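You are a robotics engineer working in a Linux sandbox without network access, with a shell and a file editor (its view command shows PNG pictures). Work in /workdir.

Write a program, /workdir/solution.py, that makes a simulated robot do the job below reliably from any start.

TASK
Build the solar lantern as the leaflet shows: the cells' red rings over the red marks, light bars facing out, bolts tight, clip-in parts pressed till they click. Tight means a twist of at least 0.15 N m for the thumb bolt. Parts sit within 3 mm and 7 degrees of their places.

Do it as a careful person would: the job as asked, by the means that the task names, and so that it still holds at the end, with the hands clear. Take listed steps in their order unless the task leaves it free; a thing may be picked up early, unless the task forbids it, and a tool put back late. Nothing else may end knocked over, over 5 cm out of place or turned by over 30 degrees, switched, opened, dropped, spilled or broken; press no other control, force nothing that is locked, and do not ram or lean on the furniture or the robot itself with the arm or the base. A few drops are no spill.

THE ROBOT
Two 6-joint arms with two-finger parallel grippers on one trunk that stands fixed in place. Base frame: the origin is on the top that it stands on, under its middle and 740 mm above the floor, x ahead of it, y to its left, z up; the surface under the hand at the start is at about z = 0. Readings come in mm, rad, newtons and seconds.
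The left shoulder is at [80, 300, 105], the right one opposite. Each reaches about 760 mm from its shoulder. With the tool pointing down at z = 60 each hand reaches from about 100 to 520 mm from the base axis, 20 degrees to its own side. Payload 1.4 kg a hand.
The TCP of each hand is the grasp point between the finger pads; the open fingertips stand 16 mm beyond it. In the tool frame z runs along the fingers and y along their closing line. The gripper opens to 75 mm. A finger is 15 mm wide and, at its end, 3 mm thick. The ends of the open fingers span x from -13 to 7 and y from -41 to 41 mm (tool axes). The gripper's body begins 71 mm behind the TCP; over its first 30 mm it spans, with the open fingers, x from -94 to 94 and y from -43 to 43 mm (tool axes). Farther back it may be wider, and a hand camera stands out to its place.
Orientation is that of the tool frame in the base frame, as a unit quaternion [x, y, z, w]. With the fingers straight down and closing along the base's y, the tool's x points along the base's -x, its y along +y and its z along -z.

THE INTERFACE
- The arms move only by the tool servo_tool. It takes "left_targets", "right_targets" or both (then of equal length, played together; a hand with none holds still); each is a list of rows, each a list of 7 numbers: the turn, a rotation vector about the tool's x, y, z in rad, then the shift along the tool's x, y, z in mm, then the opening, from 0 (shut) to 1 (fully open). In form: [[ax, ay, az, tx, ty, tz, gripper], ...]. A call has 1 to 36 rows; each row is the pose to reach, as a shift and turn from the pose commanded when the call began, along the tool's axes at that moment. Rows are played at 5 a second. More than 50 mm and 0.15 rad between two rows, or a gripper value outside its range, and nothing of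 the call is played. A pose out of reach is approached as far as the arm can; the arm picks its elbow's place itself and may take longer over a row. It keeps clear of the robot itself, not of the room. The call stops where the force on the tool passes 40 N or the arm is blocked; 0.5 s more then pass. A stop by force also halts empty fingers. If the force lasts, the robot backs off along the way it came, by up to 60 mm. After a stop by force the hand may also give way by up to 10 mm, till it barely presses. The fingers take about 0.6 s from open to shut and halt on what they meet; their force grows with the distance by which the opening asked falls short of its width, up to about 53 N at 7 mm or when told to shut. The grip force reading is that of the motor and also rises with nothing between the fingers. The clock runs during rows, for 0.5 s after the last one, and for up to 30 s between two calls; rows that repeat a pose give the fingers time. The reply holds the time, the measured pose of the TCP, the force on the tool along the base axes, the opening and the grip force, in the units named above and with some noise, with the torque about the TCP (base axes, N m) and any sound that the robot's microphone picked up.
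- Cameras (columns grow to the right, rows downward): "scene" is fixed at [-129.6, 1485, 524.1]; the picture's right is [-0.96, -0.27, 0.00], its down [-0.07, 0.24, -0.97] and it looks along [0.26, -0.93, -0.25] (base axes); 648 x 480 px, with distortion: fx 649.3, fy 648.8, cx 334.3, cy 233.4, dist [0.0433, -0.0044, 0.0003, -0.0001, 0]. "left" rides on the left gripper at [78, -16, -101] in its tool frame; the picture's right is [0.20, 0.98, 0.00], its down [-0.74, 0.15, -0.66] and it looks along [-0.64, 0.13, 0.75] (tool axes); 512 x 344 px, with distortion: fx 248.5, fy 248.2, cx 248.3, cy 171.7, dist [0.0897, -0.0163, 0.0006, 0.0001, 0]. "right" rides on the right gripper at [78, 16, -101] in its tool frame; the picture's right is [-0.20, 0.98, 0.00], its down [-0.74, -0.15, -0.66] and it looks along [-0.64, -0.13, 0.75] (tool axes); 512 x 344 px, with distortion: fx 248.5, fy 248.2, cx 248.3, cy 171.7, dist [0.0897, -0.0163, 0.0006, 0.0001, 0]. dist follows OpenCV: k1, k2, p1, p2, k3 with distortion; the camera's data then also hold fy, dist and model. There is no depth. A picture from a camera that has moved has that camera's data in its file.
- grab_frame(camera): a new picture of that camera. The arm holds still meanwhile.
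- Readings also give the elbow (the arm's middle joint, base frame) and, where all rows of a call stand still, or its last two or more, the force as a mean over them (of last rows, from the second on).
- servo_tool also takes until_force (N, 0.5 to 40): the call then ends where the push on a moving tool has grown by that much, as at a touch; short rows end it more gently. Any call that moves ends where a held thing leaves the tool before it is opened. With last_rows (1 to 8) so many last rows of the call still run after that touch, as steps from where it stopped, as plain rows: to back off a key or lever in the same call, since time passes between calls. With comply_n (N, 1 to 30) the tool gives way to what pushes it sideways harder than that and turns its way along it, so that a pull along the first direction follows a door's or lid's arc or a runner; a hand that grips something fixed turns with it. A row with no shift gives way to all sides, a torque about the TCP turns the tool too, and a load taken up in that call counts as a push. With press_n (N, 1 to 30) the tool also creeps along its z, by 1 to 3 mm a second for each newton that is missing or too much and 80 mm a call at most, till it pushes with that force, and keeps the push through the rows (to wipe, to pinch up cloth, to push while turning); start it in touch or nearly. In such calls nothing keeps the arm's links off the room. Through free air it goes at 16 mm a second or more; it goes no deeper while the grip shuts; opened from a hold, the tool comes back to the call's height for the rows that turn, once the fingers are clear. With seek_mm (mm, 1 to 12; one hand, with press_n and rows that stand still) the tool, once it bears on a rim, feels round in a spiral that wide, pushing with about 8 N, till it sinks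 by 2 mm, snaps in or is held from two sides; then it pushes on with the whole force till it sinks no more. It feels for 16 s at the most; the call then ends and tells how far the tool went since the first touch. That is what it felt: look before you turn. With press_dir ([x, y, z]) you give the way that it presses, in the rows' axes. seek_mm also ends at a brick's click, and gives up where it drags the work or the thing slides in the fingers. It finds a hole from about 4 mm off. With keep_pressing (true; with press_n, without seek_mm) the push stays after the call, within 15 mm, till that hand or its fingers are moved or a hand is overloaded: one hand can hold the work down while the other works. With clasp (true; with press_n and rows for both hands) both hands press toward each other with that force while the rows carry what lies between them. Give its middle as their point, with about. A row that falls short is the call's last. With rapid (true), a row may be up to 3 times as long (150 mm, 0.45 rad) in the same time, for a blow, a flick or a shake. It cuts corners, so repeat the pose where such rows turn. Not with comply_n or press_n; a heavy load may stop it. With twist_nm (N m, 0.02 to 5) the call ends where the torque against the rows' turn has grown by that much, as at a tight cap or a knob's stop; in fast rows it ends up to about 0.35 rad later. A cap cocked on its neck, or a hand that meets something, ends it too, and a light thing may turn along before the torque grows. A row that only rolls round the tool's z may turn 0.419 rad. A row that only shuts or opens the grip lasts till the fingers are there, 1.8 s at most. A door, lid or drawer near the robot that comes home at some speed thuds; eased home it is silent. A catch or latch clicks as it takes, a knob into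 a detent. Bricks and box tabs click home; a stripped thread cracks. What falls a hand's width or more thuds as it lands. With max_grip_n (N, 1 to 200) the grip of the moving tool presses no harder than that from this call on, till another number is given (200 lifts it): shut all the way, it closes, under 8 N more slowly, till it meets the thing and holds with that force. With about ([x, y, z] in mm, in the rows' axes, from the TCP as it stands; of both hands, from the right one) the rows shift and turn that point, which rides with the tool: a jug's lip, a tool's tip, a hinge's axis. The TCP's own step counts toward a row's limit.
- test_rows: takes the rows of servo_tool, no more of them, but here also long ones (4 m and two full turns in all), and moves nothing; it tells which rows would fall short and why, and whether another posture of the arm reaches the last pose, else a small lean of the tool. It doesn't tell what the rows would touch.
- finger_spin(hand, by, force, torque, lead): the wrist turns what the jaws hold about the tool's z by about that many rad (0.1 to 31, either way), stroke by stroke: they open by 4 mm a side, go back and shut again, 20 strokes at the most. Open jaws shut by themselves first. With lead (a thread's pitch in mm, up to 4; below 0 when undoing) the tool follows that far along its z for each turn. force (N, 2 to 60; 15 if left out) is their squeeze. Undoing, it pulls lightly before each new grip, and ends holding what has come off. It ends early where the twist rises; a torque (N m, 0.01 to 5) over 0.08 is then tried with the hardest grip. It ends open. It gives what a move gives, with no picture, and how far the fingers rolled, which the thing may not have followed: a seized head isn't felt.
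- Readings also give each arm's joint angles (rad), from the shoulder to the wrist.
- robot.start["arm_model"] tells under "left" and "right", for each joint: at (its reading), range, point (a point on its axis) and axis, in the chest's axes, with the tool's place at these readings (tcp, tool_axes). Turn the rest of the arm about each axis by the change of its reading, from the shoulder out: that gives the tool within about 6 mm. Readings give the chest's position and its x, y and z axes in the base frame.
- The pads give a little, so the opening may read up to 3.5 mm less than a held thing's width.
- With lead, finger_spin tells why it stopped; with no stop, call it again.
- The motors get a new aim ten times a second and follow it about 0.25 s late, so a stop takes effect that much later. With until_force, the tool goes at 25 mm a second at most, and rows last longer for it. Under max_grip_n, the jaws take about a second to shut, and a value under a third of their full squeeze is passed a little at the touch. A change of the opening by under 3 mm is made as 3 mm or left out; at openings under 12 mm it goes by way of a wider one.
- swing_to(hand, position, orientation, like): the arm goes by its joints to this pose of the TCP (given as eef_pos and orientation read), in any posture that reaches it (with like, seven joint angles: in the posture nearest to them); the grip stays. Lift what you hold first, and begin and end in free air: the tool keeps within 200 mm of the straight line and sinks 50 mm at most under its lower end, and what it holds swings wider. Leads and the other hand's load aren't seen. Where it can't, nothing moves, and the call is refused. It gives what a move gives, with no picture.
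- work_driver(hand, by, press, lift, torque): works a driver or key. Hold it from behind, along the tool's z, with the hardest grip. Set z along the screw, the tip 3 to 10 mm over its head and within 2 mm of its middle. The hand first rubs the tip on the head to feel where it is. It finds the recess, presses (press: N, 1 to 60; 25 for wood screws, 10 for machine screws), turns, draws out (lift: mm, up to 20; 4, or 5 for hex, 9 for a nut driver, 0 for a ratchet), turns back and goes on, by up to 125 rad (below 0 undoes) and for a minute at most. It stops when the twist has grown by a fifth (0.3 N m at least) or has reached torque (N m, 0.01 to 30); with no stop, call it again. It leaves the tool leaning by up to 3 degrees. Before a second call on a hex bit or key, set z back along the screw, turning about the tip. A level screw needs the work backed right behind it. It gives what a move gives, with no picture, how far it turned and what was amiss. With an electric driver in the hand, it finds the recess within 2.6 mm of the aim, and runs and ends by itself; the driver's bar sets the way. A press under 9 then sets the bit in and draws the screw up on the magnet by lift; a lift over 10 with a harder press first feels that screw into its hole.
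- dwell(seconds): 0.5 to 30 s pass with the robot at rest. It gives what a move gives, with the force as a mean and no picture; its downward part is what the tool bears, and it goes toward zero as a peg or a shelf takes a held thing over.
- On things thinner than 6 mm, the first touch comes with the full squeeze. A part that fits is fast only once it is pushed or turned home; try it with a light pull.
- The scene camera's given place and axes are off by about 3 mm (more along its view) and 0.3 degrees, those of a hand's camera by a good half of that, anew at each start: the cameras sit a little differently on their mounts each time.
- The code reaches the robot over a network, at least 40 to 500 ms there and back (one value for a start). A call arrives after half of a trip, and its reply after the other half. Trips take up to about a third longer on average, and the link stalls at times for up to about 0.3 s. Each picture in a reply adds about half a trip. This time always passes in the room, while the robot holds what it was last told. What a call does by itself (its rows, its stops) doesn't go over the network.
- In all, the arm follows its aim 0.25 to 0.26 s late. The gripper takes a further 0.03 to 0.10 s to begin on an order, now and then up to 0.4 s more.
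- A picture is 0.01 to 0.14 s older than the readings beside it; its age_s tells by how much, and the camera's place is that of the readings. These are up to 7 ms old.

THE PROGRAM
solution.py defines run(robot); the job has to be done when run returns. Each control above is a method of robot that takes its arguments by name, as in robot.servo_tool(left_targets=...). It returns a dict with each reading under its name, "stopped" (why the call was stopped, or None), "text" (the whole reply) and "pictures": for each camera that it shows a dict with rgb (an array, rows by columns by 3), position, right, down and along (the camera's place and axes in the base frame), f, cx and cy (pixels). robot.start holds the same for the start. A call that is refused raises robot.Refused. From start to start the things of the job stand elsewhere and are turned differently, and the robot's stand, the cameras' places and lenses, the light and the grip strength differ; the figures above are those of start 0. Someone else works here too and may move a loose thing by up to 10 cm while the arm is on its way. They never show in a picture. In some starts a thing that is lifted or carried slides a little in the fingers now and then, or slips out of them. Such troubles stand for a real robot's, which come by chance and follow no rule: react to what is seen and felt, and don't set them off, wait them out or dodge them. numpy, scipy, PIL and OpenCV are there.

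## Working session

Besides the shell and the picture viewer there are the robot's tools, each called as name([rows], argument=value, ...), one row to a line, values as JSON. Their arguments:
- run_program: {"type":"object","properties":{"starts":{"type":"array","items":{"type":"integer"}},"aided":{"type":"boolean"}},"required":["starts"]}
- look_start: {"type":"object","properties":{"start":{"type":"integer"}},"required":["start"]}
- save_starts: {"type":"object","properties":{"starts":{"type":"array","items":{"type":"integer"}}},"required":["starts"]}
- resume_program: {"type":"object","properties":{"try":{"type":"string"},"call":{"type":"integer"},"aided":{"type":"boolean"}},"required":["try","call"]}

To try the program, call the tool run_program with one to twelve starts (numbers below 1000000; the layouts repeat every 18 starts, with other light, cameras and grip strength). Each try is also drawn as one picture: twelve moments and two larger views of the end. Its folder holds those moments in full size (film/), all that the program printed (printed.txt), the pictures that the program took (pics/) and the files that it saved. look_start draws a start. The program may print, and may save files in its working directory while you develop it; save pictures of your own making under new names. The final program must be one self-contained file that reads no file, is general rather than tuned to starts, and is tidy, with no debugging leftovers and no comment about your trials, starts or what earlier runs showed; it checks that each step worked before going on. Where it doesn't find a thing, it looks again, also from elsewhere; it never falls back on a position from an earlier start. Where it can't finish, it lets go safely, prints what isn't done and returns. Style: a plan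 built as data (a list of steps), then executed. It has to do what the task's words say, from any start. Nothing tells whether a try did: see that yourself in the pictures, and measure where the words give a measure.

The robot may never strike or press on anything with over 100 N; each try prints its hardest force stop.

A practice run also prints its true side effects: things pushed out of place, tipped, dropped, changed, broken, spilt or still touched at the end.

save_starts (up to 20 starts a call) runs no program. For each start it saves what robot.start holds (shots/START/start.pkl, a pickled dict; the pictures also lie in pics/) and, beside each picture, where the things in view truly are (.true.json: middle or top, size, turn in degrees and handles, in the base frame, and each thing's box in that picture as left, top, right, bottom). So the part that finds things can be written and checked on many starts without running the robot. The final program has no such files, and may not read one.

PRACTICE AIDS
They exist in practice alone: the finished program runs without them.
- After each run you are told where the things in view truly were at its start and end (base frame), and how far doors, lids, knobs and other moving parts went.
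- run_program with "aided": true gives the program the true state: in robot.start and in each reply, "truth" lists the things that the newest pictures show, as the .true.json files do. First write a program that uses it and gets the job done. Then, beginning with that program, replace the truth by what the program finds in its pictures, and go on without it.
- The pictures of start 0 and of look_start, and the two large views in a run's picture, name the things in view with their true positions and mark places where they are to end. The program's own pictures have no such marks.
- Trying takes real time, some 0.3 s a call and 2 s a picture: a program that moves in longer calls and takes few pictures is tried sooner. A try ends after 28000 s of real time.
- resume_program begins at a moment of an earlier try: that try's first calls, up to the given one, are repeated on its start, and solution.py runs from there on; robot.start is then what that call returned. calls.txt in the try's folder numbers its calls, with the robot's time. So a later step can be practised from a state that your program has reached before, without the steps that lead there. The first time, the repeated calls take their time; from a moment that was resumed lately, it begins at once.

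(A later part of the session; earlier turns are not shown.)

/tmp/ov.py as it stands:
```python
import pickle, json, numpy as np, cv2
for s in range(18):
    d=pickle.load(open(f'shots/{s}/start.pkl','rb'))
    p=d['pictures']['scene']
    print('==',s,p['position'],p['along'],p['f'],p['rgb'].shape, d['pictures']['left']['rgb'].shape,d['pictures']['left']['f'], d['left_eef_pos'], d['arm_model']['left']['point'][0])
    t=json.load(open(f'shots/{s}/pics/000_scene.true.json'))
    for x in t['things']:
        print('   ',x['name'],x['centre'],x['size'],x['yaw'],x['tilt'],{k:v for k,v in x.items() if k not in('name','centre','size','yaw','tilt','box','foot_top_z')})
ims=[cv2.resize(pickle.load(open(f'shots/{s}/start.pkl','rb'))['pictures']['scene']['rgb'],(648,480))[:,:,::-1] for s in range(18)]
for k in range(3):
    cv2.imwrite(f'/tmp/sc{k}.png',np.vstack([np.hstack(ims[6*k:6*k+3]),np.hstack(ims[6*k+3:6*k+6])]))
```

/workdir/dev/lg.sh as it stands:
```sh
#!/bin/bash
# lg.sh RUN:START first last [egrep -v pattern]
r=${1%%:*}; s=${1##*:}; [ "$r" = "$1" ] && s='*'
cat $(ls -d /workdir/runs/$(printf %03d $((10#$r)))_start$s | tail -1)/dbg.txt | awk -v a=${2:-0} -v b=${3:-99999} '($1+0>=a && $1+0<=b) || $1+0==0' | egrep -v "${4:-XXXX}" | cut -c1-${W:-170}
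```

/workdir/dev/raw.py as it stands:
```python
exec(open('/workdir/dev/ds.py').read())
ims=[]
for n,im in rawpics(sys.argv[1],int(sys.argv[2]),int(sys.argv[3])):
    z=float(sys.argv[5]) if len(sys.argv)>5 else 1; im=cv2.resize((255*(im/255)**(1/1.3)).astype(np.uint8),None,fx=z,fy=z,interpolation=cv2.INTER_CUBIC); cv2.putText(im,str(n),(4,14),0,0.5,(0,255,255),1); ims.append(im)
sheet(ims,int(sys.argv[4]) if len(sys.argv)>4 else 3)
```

```bash
cd /workdir && W=220 dev/lg.sh 22:2 300 400
```

```text
300 see r deck 0.79; core 0.77 [0.2 0.2 1.4 -0.1 -0.3 1.9]
301 see l foot 0.58; deck 0.74; core 0.77
301 misfit [0.77 1.14]  true [355.0, 62.0, 59.0] yaw 162.0 tilt 0 (belief [341.6 57.5 59. ] 162) on foot [-0.9 -0.3 59. ]
301 STATE before light bar 1 t=649 cpu=94
301 take bar right c3.9 w12 | lean 24 x0 o30 c0.7 | lean 25 x7 o24 c1.6 true [404.0, -160.0, 29.0] yaw -90.0 tilt 0 (belief [391.4 -166.  29. ] -90) on foot [121. -192.2  29. ]
303 see r bar rack 0.88 [1.  0.6 0.3 0. -0.2 -0.5]; bar 0.58
312 see r bar 0.51
312 held w 10.9 true [404.0, -161.0, 67.0] yaw -91.0 tilt 0 (belief [392.1 -167.4  67.5] -91) on foot [121.4 -193.1  67. ]
316 see r bar 0.57; deck 0.77 [-1.3 -0.5 0.4 -0.1 0.1 0.2]; core 0.89
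315 see l foot 0.50 [1.5 1.7 0.  0.1 -0.1 -0.2]; deck 0.77; core 0.88; bar 0.48
319 see r bar 0.53; deck 0.73; core 0.87
318 see l foot 0.75; deck 0.77; core 0.88; bar 0.56
319 insert doubt 0.39
325 peck [0. 0. 0.] -> [2.  0.5 6.9 0.1 -0.2 0.1] lowest 9.83
329 see r foot 0.66 [1.8 -0.2 0.  0.1 -0.1 -0. ]; deck 0.71 [1. -0.3 0.  0.  0.1 -0.1]; core 0.87; bar 0.67 [-0.7 -1.1 1.1 1.8 0. -1.3]
330 see l foot 0.65 [-1.7 0.6 0.  0. -0.2 0.7]; deck 0.77; core 0.89; bar 0.59 [-0.1 1.5 -1.9 -1.1 -0.3 0.1]
330 misfit [0.99 -0.51]  true [351.0, 51.0, 70.0] yaw -21.0 tilt 0 (belief [337.4 47.  69.7] -19) on foot [-0.9 -12.  70. ]
330 STATE before light bar 2 t=700 cpu=98
330 take bar right c4.4 w3 | lean 18 x0 o21 c0.7 | lean 18 x7 o15 c2.1 true [404.0, -287.0, 29.0] yaw -90.0 tilt 0 (belief [390.5 -292.5  29. ] -90) on foot [164.5 -311.5  29. ]
332 see r bar rack 0.84 [1.2 -0.3 0.4 -0. -0.1 0.1]; bar 0.62
338 see r bar 0.54
338 held w 2.0 true [404.0, -287.0, 66.0] yaw -91.0 tilt 0 (belief [391. -294.1  66.8] -90) on foot [164.5 -311.5  66. ]
342 see r bar 0.54; deck 0.79 [-1.2 -0.4 -0.  0.  0.1 0.1]; core 0.89
341 see l foot 0.72 [-0.2 -1.1 -0. -0. -0.1 0.3]; deck 0.78; core 0.87; bar 0.40 [-1.2 0.3 1.  0.2 1. -0.1]
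345 see r bar 0.53; deck 0.79 [0.7 1. 0.5 0. 0. 0.4]; core 0.87
344 see l foot 0.74; deck 0.78; core 0.85; bar 0.48
345 insert doubt 0.40
348 peck [0. 0. 0.] -> [0.4 -1.2 34.4 -0.3 -0.9 0.1] lowest 9.83
351 peck [-0.4 0.3 1. ] -> [1.1 1.8 34.4 -0.2 -0.6 4. ] lowest 9.83
354 peck [0.1 -0.7 0.5] -> [1.2 0.6 34.5 -0.3 -0.9 2.1] lowest 9.83
361 peck [0.5 0.7 -0.7] -> [1.5 0.1 6.7 -0.2 -0.4 -2.4] lowest 9.83
365 see r foot 0.58 [0.9 -0.4 0. -0. -0. -0. ]; deck 0.75 [1.2 -0.1 -0.1 0.1 0.1 0.1]; core 0.88; bar 0.61 [-0.7 0.4 0.4 -0.1 -1.5 1.2]
366 see l foot 0.64 [-1.3 0.7 -0. -0. -0.1 0.6]; deck 0.78; core 0.85; bar 0.52 [1.4 -0.4 -1.7 0.7 1.8 0.4]
366 misfit [0.58 -0.91]  true [351.0, 52.0, 70.0] yaw -21.0 tilt 0 (belief [351.5 53.5 69.3] 73) on foot [-1.3 -11.1 70. ]
366 STATE before light bar 3 t=771 cpu=103
366 take bar right c4.8 w3 | lean 30 x0 o21 c0.8 | lean 30 x0 o15 c1.7 true [404.0, -203.0, 29.0] yaw -90.0 tilt 0 (belief [390.5 -208.8  29. ] -90) on foot [135.7 -232.6  29. ]
368 see r bar rack 0.84 [1.4 -0.1 -0.2 0. -0.1 0.3]
368 SETBACK the bar is not where it was
368 STATE recover t=777 cpu=105
368 LOCATE bar [390.3 -209.4  29. ] true [404.0, -203.0, 29.0] yaw -90.0 tilt 0 (belief [390.3 -209.4  29. ] -90) on foot [135.7 -232.6  29. ]
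370 find bar True true [404.0, -203.0, 29.0] yaw -90.0 tilt 0 (belief [390.3 -208.4  28.8] -90) on foot [135.7 -232.6  29. ]
370 take bar right c4.8 w3 | lean 29 x0 o21 c0.8 | lean 30 x0 o15 c1.7 true [404.0, -203.0, 29.0] yaw -90.0 tilt 0 (belief [390.3 -208.4  28.8] -90) on foot [135.7 -232.6  29. ]
372 see r bar rack 0.85 [1.2 -0.3 -0.1 0. -0.1 -0.1]
372 SETBACK the bar is not where it was
372 STATE recover t=784 cpu=107
372 LOCATE bar [390.1 -208.8  28.8] true [404.0, -203.0, 29.0] yaw -90.0 tilt 0 (belief [390.1 -208.8  28.8] -90) on foot [135.7 -232.6  29. ]
374 find bar True true [404.0, -203.0, 29.0] yaw -90.0 tilt 0 (belief [390.2 -208.3  28.9] -90) on foot [135.7 -232.6  29. ]
374 take bar right c4.8 w3 | lean 30 x0 o21 c0.8 | lean 30 x0 o15 c1.7 true [404.0, -203.0, 29.0] yaw -90.0 tilt 0 (belief [390.2 -208.3  28.9] -90) on foot [135.7 -232.6  29. ]
376 see r bar rack 0.85 [1.1 -0.4 -0.2 0. -0.1 -0. ]
376 SETBACK the bar is not where it was
376 STATE recover t=792 cpu=110
376 LOCATE bar [389.9 -208.6  28.9] true [404.0, -203.0, 29.0] yaw -90.0 tilt 0 (belief [389.9 -208.6  28.9] -90) on foot [135.7 -232.6  29. ]
378 find bar True true [404.0, -203.0, 29.0] yaw -90.0 tilt 0 (belief [389.7 -207.9  28.7] -88) on foot [135.7 -232.6  29. ]
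378 take bar right c4.8 w3 | lean 23 x0 o21 c0.7 | lean 24 x0 o15 c1.8 true [404.0, -203.0, 29.0] yaw -90.0 tilt 0 (belief [389.7 -207.9  28.7] -88) on foot [135.7 -232.6  29. ]
380 see r bar rack 0.84 [1.  0.5 -0.2 0.1 -0.1 0.1]
380 SETBACK the bar is not where it was
380 STATE recover t=799 cpu=112
380 LOCATE bar [389.7 -208.3  28.7] true [404.0, -203.0, 29.0] yaw -90.0 tilt 0 (belief [389.7 -208.3  28.7] -88) on foot [135.7 -232.6  29. ]
382 find bar True true [404.0, -203.0, 29.0] yaw -90.0 tilt 0 (belief [390. -208.2  28.9] -90) on foot [135.7 -232.6  29. ]
382 take bar right c4.8 w3 | lean 30 x0 o21 c0.8 | lean 30 x0 o15 c1.7 true [404.0, -203.0, 29.0] yaw -90.0 tilt 0 (belief [390. -208.2  28.9] -90) on foot [135.7 -232.6  29. ]
384 see r bar rack 0.83 [1. -0.3 -0.1 0. -0.1 -0. ]
384 SETBACK the bar is not where it was
384 STATE recover t=807 cpu=114
384 LOCATE bar [389.8 -208.5  28.9] true [404.0, -203.0, 29.0] yaw -90.0 tilt 0 (belief [389.8 -208.5  28.9] -90) on foot [135.7 -232.6  29. ]
386 find bar True true [404.0, -203.0, 29.0] yaw -90.0 tilt 0 (belief [389.8 -208.1  28.9] -90) on foot [135.7 -232.6  29. ]
386 take bar right c4.8 w3 | lean 30 x0 o21 c0.8 | lean 30 x0 o15 c1.7 true [404.0, -203.0, 29.0] yaw -90.0 tilt 0 (belief [389.8 -208.1  28.9] -90) on foot [135.7 -232.6  29. ]
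388 see r bar rack 0.85 [0.9 -0.1 -0.1 0. -0.1 0. ]
388 SETBACK the bar is not where it was
388 STATE recover t=814 cpu=117
388 LOCATE bar [389.7 -208.5  28.9] true [404.0, -203.0, 29.0] yaw -90.0 tilt 0 (belief [389.7 -208.5  28.9] -90) on foot [135.7 -232.6  29. ]
390 find bar True true [404.0, -203.0, 29.0] yaw -90.0 tilt 0 (belief [389.7 -208.1  28.8] -90) on foot [135.7 -232.6  29. ]
390 take bar right c4.8 w3 | lean 29 x0 o21 c0.8 | lean 30 x0 o15 c1.7 true [404.0, -203.0, 29.0] yaw -90.0 tilt 0 (belief [389.7 -208.1  28.8] -90) on foot [135.7 -232.6  29. ]
392 see r bar rack 0.84
392 SETBACK the bar is not where it was
392 STATE recover t=821 cpu=119
392 LOCATE bar [389.7 -208.3  28.8] true [404.0, -203.0, 29.0] yaw -90.0 tilt 0 (belief [389.7 -208.3  28.8] -90) on foot [135.7 -232.6  29. ]
394 find bar True true [404.0, -203.0, 29.0] yaw -90.0 tilt 0 (belief [389.5 -208.  28.9] -90) on foot [135.7 -232.6  29. ]
394 take bar right c4.8 w3 | lean 30 x0 o21 c0.8 | lean 30 x0 o15 c1.7 true [404.0, -203.0, 29.0] yaw -90.0 tilt 0 (belief [389.5 -208.  28.9] -90) on foot [135.7 -232.6  29. ]
396 see r bar rack 0.85
396 SETBACK the bar is not where it was
396 TROUBLE light bar 3 failed time after time
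398 STATE end t=832 cpu=122
```

```bash
cd /workdir && python3 dev/raw.py 22:2 368 368 1 2; W=230 dev/lg.sh 22:4 60 400 "^[0-9]+ see"
```

```text
61 held w 63.8 true [275.0, 191.0, 42.0] yaw 58.0 tilt 10 (belief [269. 194.7 43.3] 57) on foot [48.2 199.6 42. ]
69 insert doubt 0.48
72 peck [0. 0. 0.] -> [0.8 -0.2 6.6 0.1 -0.2 0.1] lowest 7.00
77 misfit [0.53 5.84]  true [292.0, -27.0, 20.0] yaw 20.0 tilt 11 (belief [284.1 -25.1 20.6] 20) on foot [-10.4 -11.1 20. ]
77 poke 16
85 # heard: snap
86 push 16 [0.5 -0.5 -5.5]
87 STATE before second cell t=247 cpu=53
87 relay cell
87 take cell left c4.0 w65 | lean 0 x0 o75 c1.0 | lean 0 x0 o75 c0.5 true [246.0, 211.0, 16.0] yaw -122.0 tilt 11 (belief [239.7 212.7 16.5] -122) on foot [27.7 228.3 16. ]
95 held w 63.8 true [245.0, 209.0, 42.0] yaw -122.0 tilt 11 (belief [239.2 212.1 42.8] -122) on foot [26.1 226.7 42. ]
95 lay down left c4.0 w65 | lean 0 x0 o75 c1.0 | lean 0 x0 o75 c0.5 [348. 270.  26.2]
103 take cell left c6.0 w65 | lean 0 x0 o75 c0.9 | lean 0 x1 o75 c2.0 true [352.0, 269.0, 9.0] yaw 0.0 tilt 11 (belief [346.4 270.1  9.2] -0) on foot [147.2 246.5  9. ]
114 held w 63.8 true [350.0, 269.0, 29.0] yaw 0.0 tilt 11 (belief [345.3 271.2 29.5] -0) on foot [145.3 247.2 29. ]
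122 insert doubt 0.44
125 peck [0. 0. 0.] -> [1.6 1.3 5.6 0.1 -0.  0.1] lowest 7.00
130 misfit [0.22 5.52]  true [284.0, -6.0, 20.0] yaw 21.0 tilt 9 (belief [276.5 -3.5 20.3] 20) on foot [-9.8 11. 20. ]
130 poke 16
137 # heard: snap
138 push 16 [-0.2 0. -5.8]
139 STATE before dimmer board t=320 cpu=61
139 take board left c7.6 w13 | lean 0 x0 o31 c0.7 | lean 0 x0 o19 c3.4 true [217.0, 139.0, 37.0] yaw -122.0 tilt 0 (belief [210.6 141.2 37.5] -122) on foot [-23.2 170.2 37. ]
151 held w 12.0 true [217.0, 139.0, 58.0] yaw -121.0 tilt 0 (belief [211.5 142.5 58.3] -121) on foot [-23.2 170.2 58. ]
158 insert doubt 0.38
161 peck [0. 0. 0.] -> [-1.2 -0.5 2.4 0.  0.  0.1] lowest 1.50
164 peck [-0.4 0.3 1. ] -> [0.9 2.1 3.4 0.4 0.1 3.4] lowest 1.50
167 peck [0.1 -0.7 0.5] -> [-0.  2.  2.8 0.2 0.  2. ] lowest 1.50
170 peck [0.5 0.7 -0.7] -> [-0.5 0.9 3.4 0.4 0.2 -2.8] lowest 1.50
175 peck [-1. -0.2 -0.9] -> [-0.4 0.6 2.8 0.1 0.1 -3.5] lowest 1.50
178 peck [0.9 -0.6 0.2] -> [0.1 3.1 3.1 0.6 0.1 0.5] lowest 1.50
181 peck [-0.3 1.2 1. ] -> [0.6 1.8 2.6 0.3 0.1 3.6] lowest 1.50
184 peck [-0.6 -1.2 0.3] -> [1.4 0.6 2.6 -0.1 -0.  1.2] lowest 1.50
187 peck [1.3 0.5 -0.8] -> [-0.2 0.3 2.4 -0.2 0. -3.1] lowest 1.50
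192 peck [-1.4 0.6 -0.8] -> [0.9 -1.3 2.5 0.1 -0. -3. ] lowest 1.50
195 peck [0.7 -1.4 0.4] -> [-1.6 4.3 3.2 1.  0.5 1.7] lowest 1.50
198 peck [0.5 1.6 1. ] -> [-1.6 -0.8 1.7 0.1 0.  4. ] lowest 1.50
201 peck [-1.5 -0.9 0.1] -> [1.4 1.6 2.7 0.2 0.2 0.4] lowest 1.50
204 peck [1.8 -0.4 -0.9] -> [-2.6 2.1 3.2 0.7 0.3 -3.7] lowest 1.50
209 peck [-1.1 1.5 -0.6] -> [0.7 -0.5 2.7 0.4 0.1 -2.2] lowest 1.50
212 peck [-0.2 -1.9 0.6] -> [0. 2.8 3.1 0.5 0.2 2.3] lowest 1.50
215 peck [1.5 1.3 0.9] -> [-0.9 0.4 2.2 0.1 0.  3.4] lowest 1.50
218 peck [-2.1 0.1 -0.1] -> [1.5 -0.9 2.9 0.  0.2 -0.5] lowest 1.50
219 SETBACK the board does not go in
227 insert doubt 0.31
230 peck [0. 0. 0.] -> [-0.9 -0.7 -0. -0.  0.1 0. ] lowest 2.50
235 misfit [0.20 0.36]  true [333.0, 0.0, 29.0] yaw -161.0 tilt 0 (belief [326.2  2.1 29.5] -160) on foot [38.3 -0.1 29. ]
235 STATE before deck t=445 cpu=68
235 take deck left c2.9 w56 | lean 12 x0 o74 c0.9 | lean 12 x0 o68 c0.6 true [428.0, 118.0, 20.0] yaw -92.0 tilt 0 (belief [420.3 119.8 19.5] -92) on foot [167.9 78.3 20. ]
237 lead deck 0.05 False 
243 held w 55.9 true [425.0, 118.0, 37.0] yaw -92.0 tilt 1 (belief [418. 118.7 36.9] -92) on foot [165.1 79.3 37. ]
255 insert doubt 0.69
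261 peck [0. 0. 0.] -> [3.3 1.7 1.4 0.3 -0.7 0.3] lowest 2.50
263 push 8 [0.1 0.5 -0.8]
268 misfit [0.64 0.46]  true [297.0, -13.0, 35.0] yaw 20.0 tilt 0 (belief [290.5 -11.  34.9] 20) on foot [0. 0. 35.]
268 STATE before port stopper t=521 cpu=72
268 relay stopper
268 take stopper left c5.7 w20 | lean 0 x0 o38 c1.2 | lean nan x0 o32 c1.1 true [445.0, 245.0, 6.0] yaw 37.0 tilt 90 (belief [439.9 246.5  6. ] -3) on foot [227.3 191.8  6. ]
279 held w 18.8 true [445.0, 245.0, 27.0] yaw 63.0 tilt 90 (belief [439.6 245.3 26.6] 31) on foot [227.3 191.8 27. ]
279 lay down left c5.7 w20 | lean 0 x0 o38 c1.2 | lean nan x0 o32 c1.1 [456.2 260.8 19.5]
287 relay stopper
287 take stopper left c7.6 w20 | lean 36 x0 o38 c1.9 | lean 49 x0 o32 c1.9 true [462.0, 262.0, 6.0] yaw 68.0 tilt 90 (belief [456.8 263.2  6. ] 70) on foot [249.1 202.  6. ]
297 held w 18.8 true [461.0, 263.0, 26.0] yaw -20.0 tilt 90 (belief [456. 265.5 26.8] 93) on foot [248.5 203.3 26. ]
297 lay down left c7.6 w20 | lean 36 x0 o38 c1.9 | lean 49 x0 o32 c1.9 [454.8 261.  20. ]
305 take stopper left c5.2 w20 | lean 0 x0 o38 c0.6 | lean 1 x0 o32 c1.2 true [464.0, 270.0, 7.0] yaw -120.0 tilt 0 (belief [460.4 270.7  7. ] 57) on foot [253.7 208.8  7. ]
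316 held w 19.0 true [462.0, 270.0, 31.0] yaw -122.0 tilt 6 (belief [458.4 272.6 29.6] 59) on foot [251.8 209.5 31. ]
323 SETBACK the stopper does not lie in the fingers as planned
323 put aside left stopper
323 CRASH Traceback (most recent call last):
  File "solution.py", line 2925, in run
    else: plain_run(R)
          ~~~~~~~~~^^^
  File "solution.py", line 2793, in run
    builder.build(PLAN)
    ~~~~~~~~~~~~~^^^^^^
  File "solution.py", line 2777, in build
    self.attempt(step.name, self.do, step)
    ~~~~~~~~~~~~^^^^^^^^^^^^^^^^^^^^^^^^^^
  File "solution.py", line 2869, in g
    try: r=f(*a,**k)
           ~^^^^^^^^
  File "solution.py", line 2768, in attempt
    return action(*arguments)
  File "solution.py", line 2756, in do
    self.fit_part(step)
    ~~~~~~~~~~~~~^^^^^^
  File "solution.py", line 2742, in fit_part
    self.put_aside(arm)
    ~~~~~~~~~~~~~~^^^^^
  File "solution.py", line 2869, in g
    try: r=f(*a,**k)
           ~^^^^^^^^
  File "solution.py", line 2671, in put_aside
    frames, costs = free_spots(room, part.shape, lay, SPARE_PLACES, range(0, 360, 30), clear)
                    ~~~~~~~~~~^^^^^^^^^^^^^^^^^^^^^^^^^^^^^^^^^^^^^^^^^^^^^^^^^^^^^^^^^^^^^^^
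  File "solution.py", line 2285, in free_spots
    crowding = sum(np.maximum(10 - room.gaps(carried(spots[rows], [ball]), floor=False), 0) for ball in funnel)
  File "solution.py", line 2285, in <genexpr>
    crowding = sum(np.maximum(10 - room.gaps(carried(spots[rows], [ball]), floor=False), 0) for ball in funnel)
                                   ~~~~~~~~~^^^^^^^^^^^^^^^^^^^^^^^^^^^^^^^^^^^^^^^^^^^
  File "solution.py", line 1538, in gaps
    low, high = (points - radii[:, None]).min(0) - FAR, (points + radii[:, None]).max(0) + FAR
                ~~~~~~~~~~~~~~~~~~~~~~~~~~~~~^^^
    return umr_minimum(a, axis, None, out, keepdims, initial, where)
ValueError: zero-size array to reduction operation minimum which has no identity

323 STATE end t=591 cpu=85
```

View /tmp/a.png

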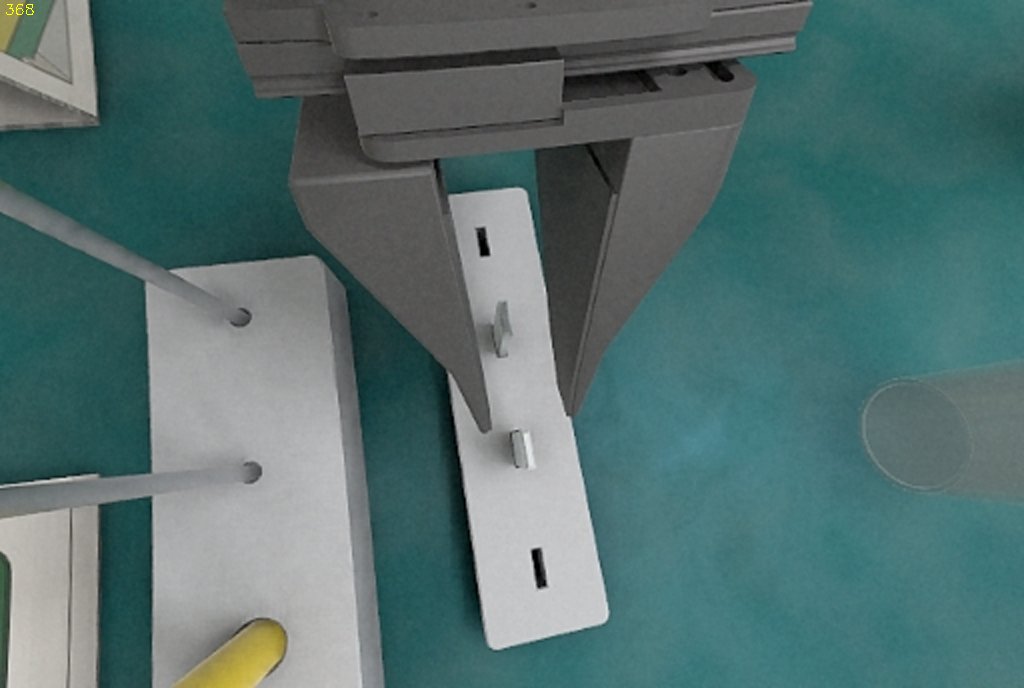

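```bash
cd /workdir && for s in 0 1 2 3 4 6; do echo "== $s"; awk '$2=="STATE"&&$3=="before"{if(n)printf "%s:%d ",name,n; name=$4$5$6; sub(/t=.*/,"",name); sub(/cpu.*/,"",name); n=0} $2=="peck"{n++} END{if(n)printf "%s:%d",name,n; print ""}' runs/022_start$s/dbg.txt; done; W=200 dev/lg.sh 22:1 440 600
```

```text
== 0
firstcell:1 secondcell:1 dimmerboard:1 deck:1 portstopper:13 dimmerknob:2 lampcore:1 lightbar1:2 lightbar2:1 lightbar3:1 lightbar4:2 globe:1 mirrordisc:1 pillar1:1 pillar2:1 roof:2 thumbbolt1:1 thumbbolt2:1 solarpanel:3 handle:3
== 1
firstcell:4 secondcell:1 dimmerboard:2 deck:1 portstopper:3 dimmerknob:8 lampcore:1 lightbar1:1 lightbar2:2 lightbar3:5 
== 2
firstcell:1 secondcell:1 dimmerboard:1 deck:1 portstopper:1 dimmerknob:1 lampcore:3 lightbar1:1 lightbar2:4 
== 3
firstcell:1 secondcell:1 dimmerboard:1 
== 4
firstcell:1 secondcell:1 dimmerboard:19 deck:1 
== 6
firstcell:1 secondcell:2 
441 see l bar 0.52; deck 0.80 [-0.3 1.4 -0.2 0. -0.  0.5]; core 0.88
440 see r foot 0.73 [0.7 -1.2 -0.1 -0. -0.  0.4]; deck 0.74; core 0.83; bar 0.63
441 insert doubt 0.41
445 peck [0. 0. 0.] -> [8.4 -1.7 29.2 -0.5 -1.8 0.2] lowest 17.17
448 peck [-0.4 0.3 1. ] -> [4.  0.1 29. -0. -0.9 3.7] lowest 17.17
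451 peck [0.1 -0.7 0.5] -> [5.7 -3.1 28.9 -0.5 -1.3 2. ] lowest 17.17
454 peck [0.5 0.7 -0.7] -> [6.1 -1.2 28.9 -0.5 -1.6 -2.7] lowest 17.17
457 see l bar 0.53 [1.6 0.1 3.5 0.4 -0. -0.1]; deck 0.85 [0.3 2.8 0.  0.1 -0.  0.3]; core 0.79
456 see r foot 0.72 [0.5 -1.6 -0. -0. -0.  0.1]; deck 0.76; core 0.79; bar 0.65 [-1.  0.3 2.1 0.3 0.4 0.2]
460 peck [-1. -0.2 -0.9] -> [-0.3 2.3 9.8 0.4 0.1 -3.2] lowest 17.17
464 see l deck 0.86; core 0.69; bar 0.55 [-1.9 -0.5 0.  0.6 -4. -1.2]
465 see r foot 0.72; deck 0.76; core 0.79; bar 0.71 [1.6 1. -0.9 1.2 3.4 0. ]
465 misfit [1.21 -0.52]  true [390.0, 53.0, 70.0] yaw -22.0 tilt 0 (belief [394.9 47.5 69.8] -22) on foot [-0. 11.7 70. ]
465 STATE before light bar 4 t=937 cpu=104
465 take bar right c5.4 w3 | lean 24 x0 o21 c0.9 | lean 24 x15 o15 c2.6 true [367.0, -245.0, 29.0] yaw -90.0 tilt 2 (belief [370.4 -252.7  29.1] -90) on foot [-80.3 299.6 29. ]
467 see r bar rack 0.83 [2.5 -1.  0.9 -0. -0.2 -0.3]; bar 0.58 [-0.5 1.1 -0.3 -1. -0.5 -0. ]
476 see r bar 0.43 [1.8 -0.1 0.7 -0.2 -2.1 0.3]
476 held w 2.0 true [368.0, -245.0, 65.0] yaw -90.0 tilt 1 (belief [371.3 -254.1  65.5] -90) on foot [-81.3 299.3 65. ]
477 NO TRAVEL right
477 put aside right bar
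477 CRASH Traceback (most recent call last):
  File "solution.py", line 2925, in run
    else: plain_run(R)
          ~~~~~~~~~^^^
  File "solution.py", line 2793, in run
    builder.build(PLAN)
    ~~~~~~~~~~~~~^^^^^^
  File "solution.py", line 2777, in build
    self.attempt(step.name, self.do, step)
    ~~~~~~~~~~~~^^^^^^^^^^^^^^^^^^^^^^^^^^
  File "solution.py", line 2869, in g
    try: r=f(*a,**k)
           ~^^^^^^^^
  File "solution.py", line 2768, in attempt
    return action(*arguments)
  File "solution.py", line 2756, in do
    self.fit_part(step)
    ~~~~~~~~~~~~~^^^^^^
  File "solution.py", line 2750, in fit_part
    return Fitting(self, step, move).run()
           ~~~~~~~~~~~~~~~~~~~~~~~~~~~~~^^
  File "solution.py", line 2465, in run
    self.approach()
    ~~~~~~~~~~~~~^^
  File "solution.py", line 2379, in approach
    builder.put_aside(arm)
    ~~~~~~~~~~~~~~~~~^^^^^
  File "solution.py", line 2869, in g
    try: r=f(*a,**k)
           ~^^^^^^^^
  File "solution.py", line 2671, in put_aside
    frames, costs = free_spots(room, part.shape, lay, SPARE_PLACES, range(0, 360, 30), clear)
                    ~~~~~~~~~~^^^^^^^^^^^^^^^^^^^^^^^^^^^^^^^^^^^^^^^^^^^^^^^^^^^^^^^^^^^^^^^
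  File "solution.py", line 2285, in free_spots
    crowding = sum(np.maximum(10 - room.gaps(carried(spots[rows], [ball]), floor=False), 0) for ball in funnel)
  File "solution.py", line 2285, in <genexpr>
    crowding = sum(np.maximum(10 - room.gaps(carried(spots[rows], [ball]), floor=False), 0) for ball in funnel)
                                   ~~~~~~~~~^^^^^^^^^^^^^^^^^^^^^^^^^^^^^^^^^^^^^^^^^^^
  File "solution.py", line 1538, in gaps
    low, high = (points - radii[:, None]).min(0) - FAR, (points + radii[:, None]).max(0) + FAR
                ~~~~~~~~~~~~~~~~~~~~~~~~~~~~~^^^
    return umr_minimum(a, axis, None, out, keepdims, initial, where)
ValueError: zero-size array to reduction operation minimum which has no identity

477 STATE end t=951 cpu=104
```

```bash
cd /workdir && W=170 dev/lg.sh 22:0 430 1200 "^[0-9]+ (see|sweep)"
```

```text
437 held w 1.9 true [369.0, -142.0, 66.0] yaw -95.0 tilt 0 (belief [374.6 -154.4  67.5] -97) on foot [-3.3 -187.2  66. ]
444 insert doubt 0.49
448 peck [0. 0. 0.] -> [-0.1 1.  5.4 0.1 -0.2 0.1] lowest 9.83
453 misfit [0.85 -0.17]  true [315.0, 39.0, 70.0] yaw 111.0 tilt 0 (belief [309.9 35.5 70.4] -159) on foot [11.1 1.1 70. ]
453 STATE before light bar 4 t=837 cpu=111
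453 take bar right c4.9 w3 | lean 18 x0 o21 c0.7 | lean 18 x7 o15 c2.0 true [365.0, -184.0, 29.0] yaw -95.0 tilt 0 (belief [368.1 -196.6  29.1] -97) on foot [-22.1 -225. 
462 held w 1.9 true [367.0, -185.0, 66.0] yaw -95.0 tilt 0 (belief [370.6 -196.6  67.6] -97) on foot [-20.6 -226.7  66. ]
469 insert doubt 0.45
472 peck [0. 0. 0.] -> [-2.3 1.5 34.9 0.9 0.6 -0.1] lowest 9.83
478 peck [-0.4 0.3 1. ] -> [-0.4 -0.9 6.  0. -0.1 3.8] lowest 9.83
483 misfit [1.27 -0.32]  true [308.0, 25.0, 70.0] yaw 21.0 tilt 0 (belief [303.8 22.1 69.9] -69) on foot [-0.4 -9.5 70. ]
483 STATE before globe t=888 cpu=119
483 take globe left c2.5 w49 | lean 24 x0 o67 c0.7 | lean 24 x0 o61 c0.6 no truth
495 held w 47.8 true [196.0, -212.0, 56.0] yaw -172.0 tilt 0 (belief [198.9 -217.8  57. ] -13) on foot [-189.9 -190.6  56. ]
502 insert doubt 0.44
509 peck [0. 0. 0.] -> [0. -0.6 2.1 -0.2 -0.  0.1] lowest 2.50
514 misfit [0.25 0.73]  true [305.0, 35.0, 72.0] yaw -169.0 tilt 0 (belief [313.7 26.2 72.2] -11) on foot [0.4 0.9 72. ]
514 STATE before mirror disc t=929 cpu=122
514 take disc right c5.8 w49 | lean 6 x0 o67 c0.6 | lean 6 x0 o61 c1.7 true [206.0, -87.0, 9.0] yaw -91.0 tilt 0 (belief [210.8 -93.7  8.5] -2) on foot [-135.8 -77.5  9. 
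525 held w 47.2 true [206.0, -88.0, 29.0] yaw -91.0 tilt 1 (belief [211.6 -94.8 29.7] -2) on foot [-136.1 -78.4  29. ]
526 no view left
530 insert doubt 0.76
532 peck [0. 0. 0.] -> [-0.7 0.4 2.2 -0.1 0.2 -0. ] lowest 2.50
537 misfit [0.38 0.02]  true [305.0, 35.0, 109.0] yaw -55.0 tilt 0 (belief [312.7 26.8 108.3] 34) on foot [0.4  0.9 109. ]
537 STATE before pillar 1 t=958 cpu=129
537 take pillar right c2.4 w14 | lean 18 x0 o32 c0.6 | lean 18 x0 o26 c0.5 true [452.0, -160.0, 54.0] yaw -83.0 tilt 0 (belief [455.9 -174.3  53.8] -84) on foot [67.7 -23
547 held w 12.6 true [453.0, -161.0, 97.0] yaw -83.0 tilt 0 (belief [457.9 -175.9  95.3] -84) on foot [68.3 -235.1  97. ]
554 insert doubt 0.60
557 peck [0. 0. 0.] -> [-0.4 -1.2 2.1 -0.2 0.1 0.2] lowest 2.50
562 misfit [0.39 0.22]  true [249.0, 13.0, 79.0] yaw -84.0 tilt 0 (belief [256.5  6.  78.6] -85) on foot [-59.8  0.5 79. ]
562 STATE before pillar 2 t=990 cpu=133
562 take pillar right c2.8 w14 | lean 18 x0 o32 c1.0 | lean 18 x0 o26 c0.6 true [459.0, -208.0, 54.0] yaw -83.0 tilt 0 (belief [461.3 -222.5  53.9] -84) on foot [57. -281
572 held w 12.7 true [459.0, -208.0, 95.0] yaw -83.0 tilt 1 (belief [461.5 -223.2  95.7] -85) on foot [57. -281.1  95. ]
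582 insert doubt 0.75
585 peck [0. 0. 0.] -> [-0.3 -1.8 1.3 -0.2 0.3 0.1] lowest 2.50
590 misfit [0.26 0.37]  true [360.0, 56.0, 79.0] yaw -128.0 tilt 0 (belief [369.6 45.6 78.9] -130) on foot [59.2 0.8 79. ]
590 STATE before roof t=1027 cpu=137
590 take roof left c3.9 w56 | lean 24 x0 o74 c1.3 | lean 24 x0 o68 c1.0 true [501.0, 213.0, 8.0] yaw -92.0 tilt 0 (belief [514. 198.6  8. ] 86) on foot [247.1 96.9  8. ]
601 held w 55.8 true [499.0, 212.0, 24.0] yaw -92.0 tilt 1 (belief [513.1 197.3 23.7] 87) on foot [244.9 96.7 24. ]
613 insert doubt 0.78
616 peck [0. 0. 0.] -> [-1.1 1.7 6.7 1.  0.2 0.1] lowest 2.50
619 peck [-0.4 0.3 1. ] -> [-1.6 0.2 2.1 0.  0.3 0.8] lowest 2.50
621 push 8 [-2.  0.9 -0.1]
626 misfit [1.34 1.30]  true [304.0, 35.0, 126.0] yaw 21.0 tilt 0 (belief [313.4 25.6 125.3] -160) on foot [-0.6  1.3 126. ]
626 STATE before thumb bolt 1 t=1129 cpu=140
626 take bolt right c4.5 w22 | lean 36 x0 o40 c0.8 | lean 35 x0 o34 c1.2 no truth
636 held w 20.5 true [467.0, -259.0, 122.0] yaw -82.0 tilt 1 (belief [465.2 -273.5 122. ] -84) on foot [46.2 -331.6 122. ]
644 insert doubt 0.60
659 peck [0. 0. 0.] -> [1.1 -0.4 0.7 0.1 0.1 -0.3] lowest 2.50
664 misfit [0.06 0.11]  no truth
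664 STATE before thumb bolt 2 t=1216 cpu=143
664 take bolt right c4.7 w22 | lean 42 x0 o40 c0.8 | lean 42 x0 o34 c1.3 no truth
673 held w 20.6 no truth
680 insert doubt 0.78
701 peck [0. 0. 0.] -> [0.3 0.4 -1.4 0.1 0.1 -0.1] lowest 2.50
706 misfit [0.62 0.01]  no truth
706 STATE before tightening thumb bolt 1 t=1363 cpu=146
706 screw right 17 lean 10
813 # stopped in row 6 (right hand): the torque grew by the amount asked; the commanded pose is now the measured one
828 tighten False
834 # stopped in row 8 (right hand): the torque grew by the amount asked; the commanded pose is now the measured one
849 tighten False
855 # stopped in row 4 (right hand): the torque grew by the amount asked; the commanded pose is now the measured one
864 tighten True
867 STATE before tightening thumb bolt 2 t=2075 cpu=156
867 screw left 15 lean 22
986 # stopped in row 7 (left hand): the torque grew by the amount asked; the commanded pose is now the measured one
995 tighten True
998 STATE before solar panel t=2849 cpu=162
998 take panel left c11.4 w44 | lean 18 x0 o62 c0.8 | lean 18 x3 o56 c7.7 no truth
1006 held w 43.0 no truth
1015 insert doubt 0.41
1018 peck [0. 0. 0.] -> [-0.2 0.3 4.1 -0.3 -0.2 -0.2] lowest 4.50
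1023 misfit [2.59 0.60]  no truth
1023 poke 22
1031 push 22 [0.1 0.5 -0.2]
1034 misfit [2.25 1.65]  no truth
1034 poke 26
1040 push 26 [0.3 0.9 -0.6]
1043 misfit [2.22 1.76]  no truth
1043 poke 30
1049 push 30 [0.1 0.4 -0.6]
1052 misfit [2.18 1.70]  no truth
1052 SETBACK the panel does not sit right
1052 take panel left c15.0 w44 | lean 18 x-8 o62 c4.2 | lean 18 x3 o56 c7.8 no truth
1060 held w 41.5 no truth
1067 insert doubt 0.43
1070 peck [0. 0. 0.] -> [1.2 0.3 3.9 -0.1 -0.1 0.1] lowest 4.50
1075 misfit [1.29 1.77]  no truth
1075 poke 22
1084 push 22 [-0.8 0.3 -0.8]
1087 misfit [2.60 2.88]  no truth
1087 poke 26
1096 push 26 [-0.6 0. -0.4]
1099 misfit [2.51 2.84]  no truth
1099 poke 30
1107 push 30 [0.9 1.2 -0.5]
1110 misfit [2.83 2.55]  no truth
1110 SETBACK the panel does not sit right
1110 take panel right c13.4 w44 | lean 17 x0 o62 c2.6 | lean 18 x3 o56 c7.3 no truth
1119 held w 42.8 no truth
1126 insert doubt 0.41
1129 peck [0. 0. 0.] -> [-1.1 1.3 2.7 0.2 -0.1 0.2] lowest 4.50
1134 misfit [0.43 1.10]  no truth
1134 poke 22
1142 # heard: snap
1143 push 22 [0.6 1.1 -1.4]
1144 STATE before handle t=3168 cpu=178
1144 take handle right c7.4 w10 | lean 18 x0 o28 c1.2 | lean 90 x0 o22 c2.8 no truth
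1154 held w 7.9 no truth
1162 insert doubt 0.29
1165 peck [0. 0. 0.] -> [0.5 -0.3 6.4 -0.5 1.4 -0. ] lowest 4.50
1168 peck [-0.4 0.3 1. ] -> [-0.3 -1.1 6.7 -0.2 1.7 1.5] lowest 4.50
1171 peck [0.1 -0.7 0.5] -> [-0.6 1.4 2.7 -0.  0.4 0.6] lowest 4.50
1172 # heard: snap
1173 push 22 [-1.2 0.9 -1.9]
1178 misfit [0.24 1.00] click no truth
1181 STATE end t=3241 cpu=182
```

```bash
cd /workdir && W=230 dev/lg.sh 22:0 998 1144 "poke|push|STATE"; python3 dev/ov.py 22:0 1009 1023 3 500 plain
```

```text
998 take panel left c11.4 w44 | lean 18 x0 o62 c0.8 | lean 18 x3 o56 c7.7 no truth
1000 see l tray 0.78 [0.1 -1.1 0.8 -0.2 -0.  0.1]; panel 0.78
1006 see l panel 0.77 [1.9 -0.2 0.1 -0.3 -0.9 -0.1]
1006 held w 43.0 no truth
1012 see l panel 0.70; roof 0.74 [-1.3 -0.4 0.2 0.  0.  0.1]
1011 see r foot 0.59 [-1.7 0.2 0.1 0.  0.1 -0. ]; deck 0.57; roof 0.58; panel 0.56
1015 see l panel 0.63; roof 0.65 [-1.  0.4 -0.2 0.  0.1 -0.1]
1014 see r foot 0.59; deck 0.56; roof 0.58; panel 0.46
1015 insert doubt 0.41
1018 peck [0. 0. 0.] -> [-0.2 0.3 4.1 -0.3 -0.2 -0.2] lowest 4.50
1022 see l roof 0.64 [2.2 0.4 -0.1 0.  0.1 -0.8]; panel 0.84 [0.9 2.6 -0.2 1.  1.1 0.8]
1023 see r foot 0.56 [1.4 0.2 -0.  0. -0.  0.3]; deck 0.57; roof 0.67; panel 0.54
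1023 misfit [2.59 0.60]  no truth
1033 see l deck 0.77 [1.  0. -0.4 -0.1 0.1 1. ]; roof 0.69; panel 0.78 [-1.1 0.6 2.  1.5 0.5 -1.7]
1034 see r foot 0.76; deck 0.56; roof 0.61; panel 0.57 [0.8 -0.9 -0.8 -0.1 -0.5 0.4]
1034 misfit [2.25 1.65]  no truth
1042 see l deck 0.77; roof 0.70; panel 0.79 [-0.7 0.9 1.  0.3 0.7 -0.6]
1043 see r foot 0.76; deck 0.59; roof 0.64; panel 0.56 [0.7 -1. -0.8 -0.3 -0.7 0.4]
1043 misfit [2.22 1.76]  no truth
1051 see l deck 0.75; roof 0.68; panel 0.79 [-0.6 0.7 0.9 0.2 0.5 -0.3]
1052 see r foot 0.77; deck 0.58; roof 0.62; panel 0.56 [0.7 -0.9 -0.7 -0.2 -0.5 0.3]
1052 misfit [2.18 1.70]  no truth
1052 SETBACK the panel does not sit right
1052 take panel left c15.0 w44 | lean 18 x-8 o62 c4.2 | lean 18 x3 o56 c7.8 no truth
1054 see l panel 0.78
1060 see l panel 0.53 [1.9 0.3 -1.  0.6 -0.9 0.1]
1060 held w 41.5 no truth
1064 see l panel 0.68; roof 0.58 [1.2 0.  0.3 0.  0.1 -1.6]
1063 see r foot 0.57 [1.1 -0.7 -0.  0. -0.  0.3]; deck 0.57; roof 0.58; panel 0.63
1067 see l panel 0.69; roof 0.67
1066 see r foot 0.58; deck 0.58; roof 0.61; panel 0.44 [1.2 -0.3 0.1 0.  2.1 1. ]
1067 insert doubt 0.43
1070 peck [0. 0. 0.] -> [1.2 0.3 3.9 -0.1 -0.1 0.1] lowest 4.50
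1074 see l roof 0.58; panel 0.74 [-1.  0.6 -1.2 0.2 0.2 -0.5]
1075 see r foot 0.56; deck 0.56; roof 0.60; panel 0.49 [0.2 0.3 2.7 0.1 1.4 0.3]
1075 misfit [1.29 1.77]  no truth
1087 see r foot 0.21; deck 0.80 [-1.4 -1.5 -0.4 -0.1 0.1 0.8]; roof 0.57; panel 0.69 [-0.4 1.3 0.4 2.5 0.5 -0.4]
1087 misfit [2.60 2.88]  no truth
1098 see l deck 0.75 [1.2 0.7 -0.6 -0.2 0.  0.8]; roof 0.64; panel 0.77 [-0.5 -0.3 1. -2.3 -1.8 -0.1]
1099 misfit [2.51 2.84]  no truth
1109 see l deck 0.78 [0.9 -0.1 -0.2 -0.1 0.  1.1]; roof 0.68; panel 0.80
1110 misfit [2.83 2.55]  no truth
1110 SETBACK the panel does not sit right
1110 take panel right c13.4 w44 | lean 17 x0 o62 c2.6 | lean 18 x3 o56 c7.3 no truth
1113 see r panel 0.82 [-1.1 0.7 -1.6 -0.4 -0. -1. ]
1119 see r panel 0.73 [1.  0.1 1.4 -0. -0.5 0.2]
1119 held w 42.8 no truth
1123 see r panel 0.77; roof 0.83 [-0.5 1.8 1.3 0.1 -0.2 0.2]
1122 see l deck 0.66 [-5.1 0.7 -2. -0.  0.1 2. ]; roof 0.64 [-1.8 -0.6 1.4 0.1 -0.1 -0.8]; panel 0.63 [-0.9 0.7 0.4 0. -0.4 0.2]
1126 see r panel 0.75; roof 0.83
1125 see l foot 0.85; deck 0.80; roof 0.64; panel 0.72
1126 insert doubt 0.41
1129 peck [0. 0. 0.] -> [-1.1 1.3 2.7 0.2 -0.1 0.2] lowest 4.50
1133 see r roof 0.85 [1.6 -1.7 -0.2 -0. -0.1 0. ]; panel 0.76
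1134 see l foot 0.86 [1. -1.1 -0. -0. -0.  0.4]; deck 0.81; roof 0.70; panel 0.64
1134 misfit [0.43 1.10]  no truth
1142 # heard: snap
1144 take handle right c7.4 w10 | lean 18 x0 o28 c1.2 | lean 90 x0 o22 c2.8 no truth
```

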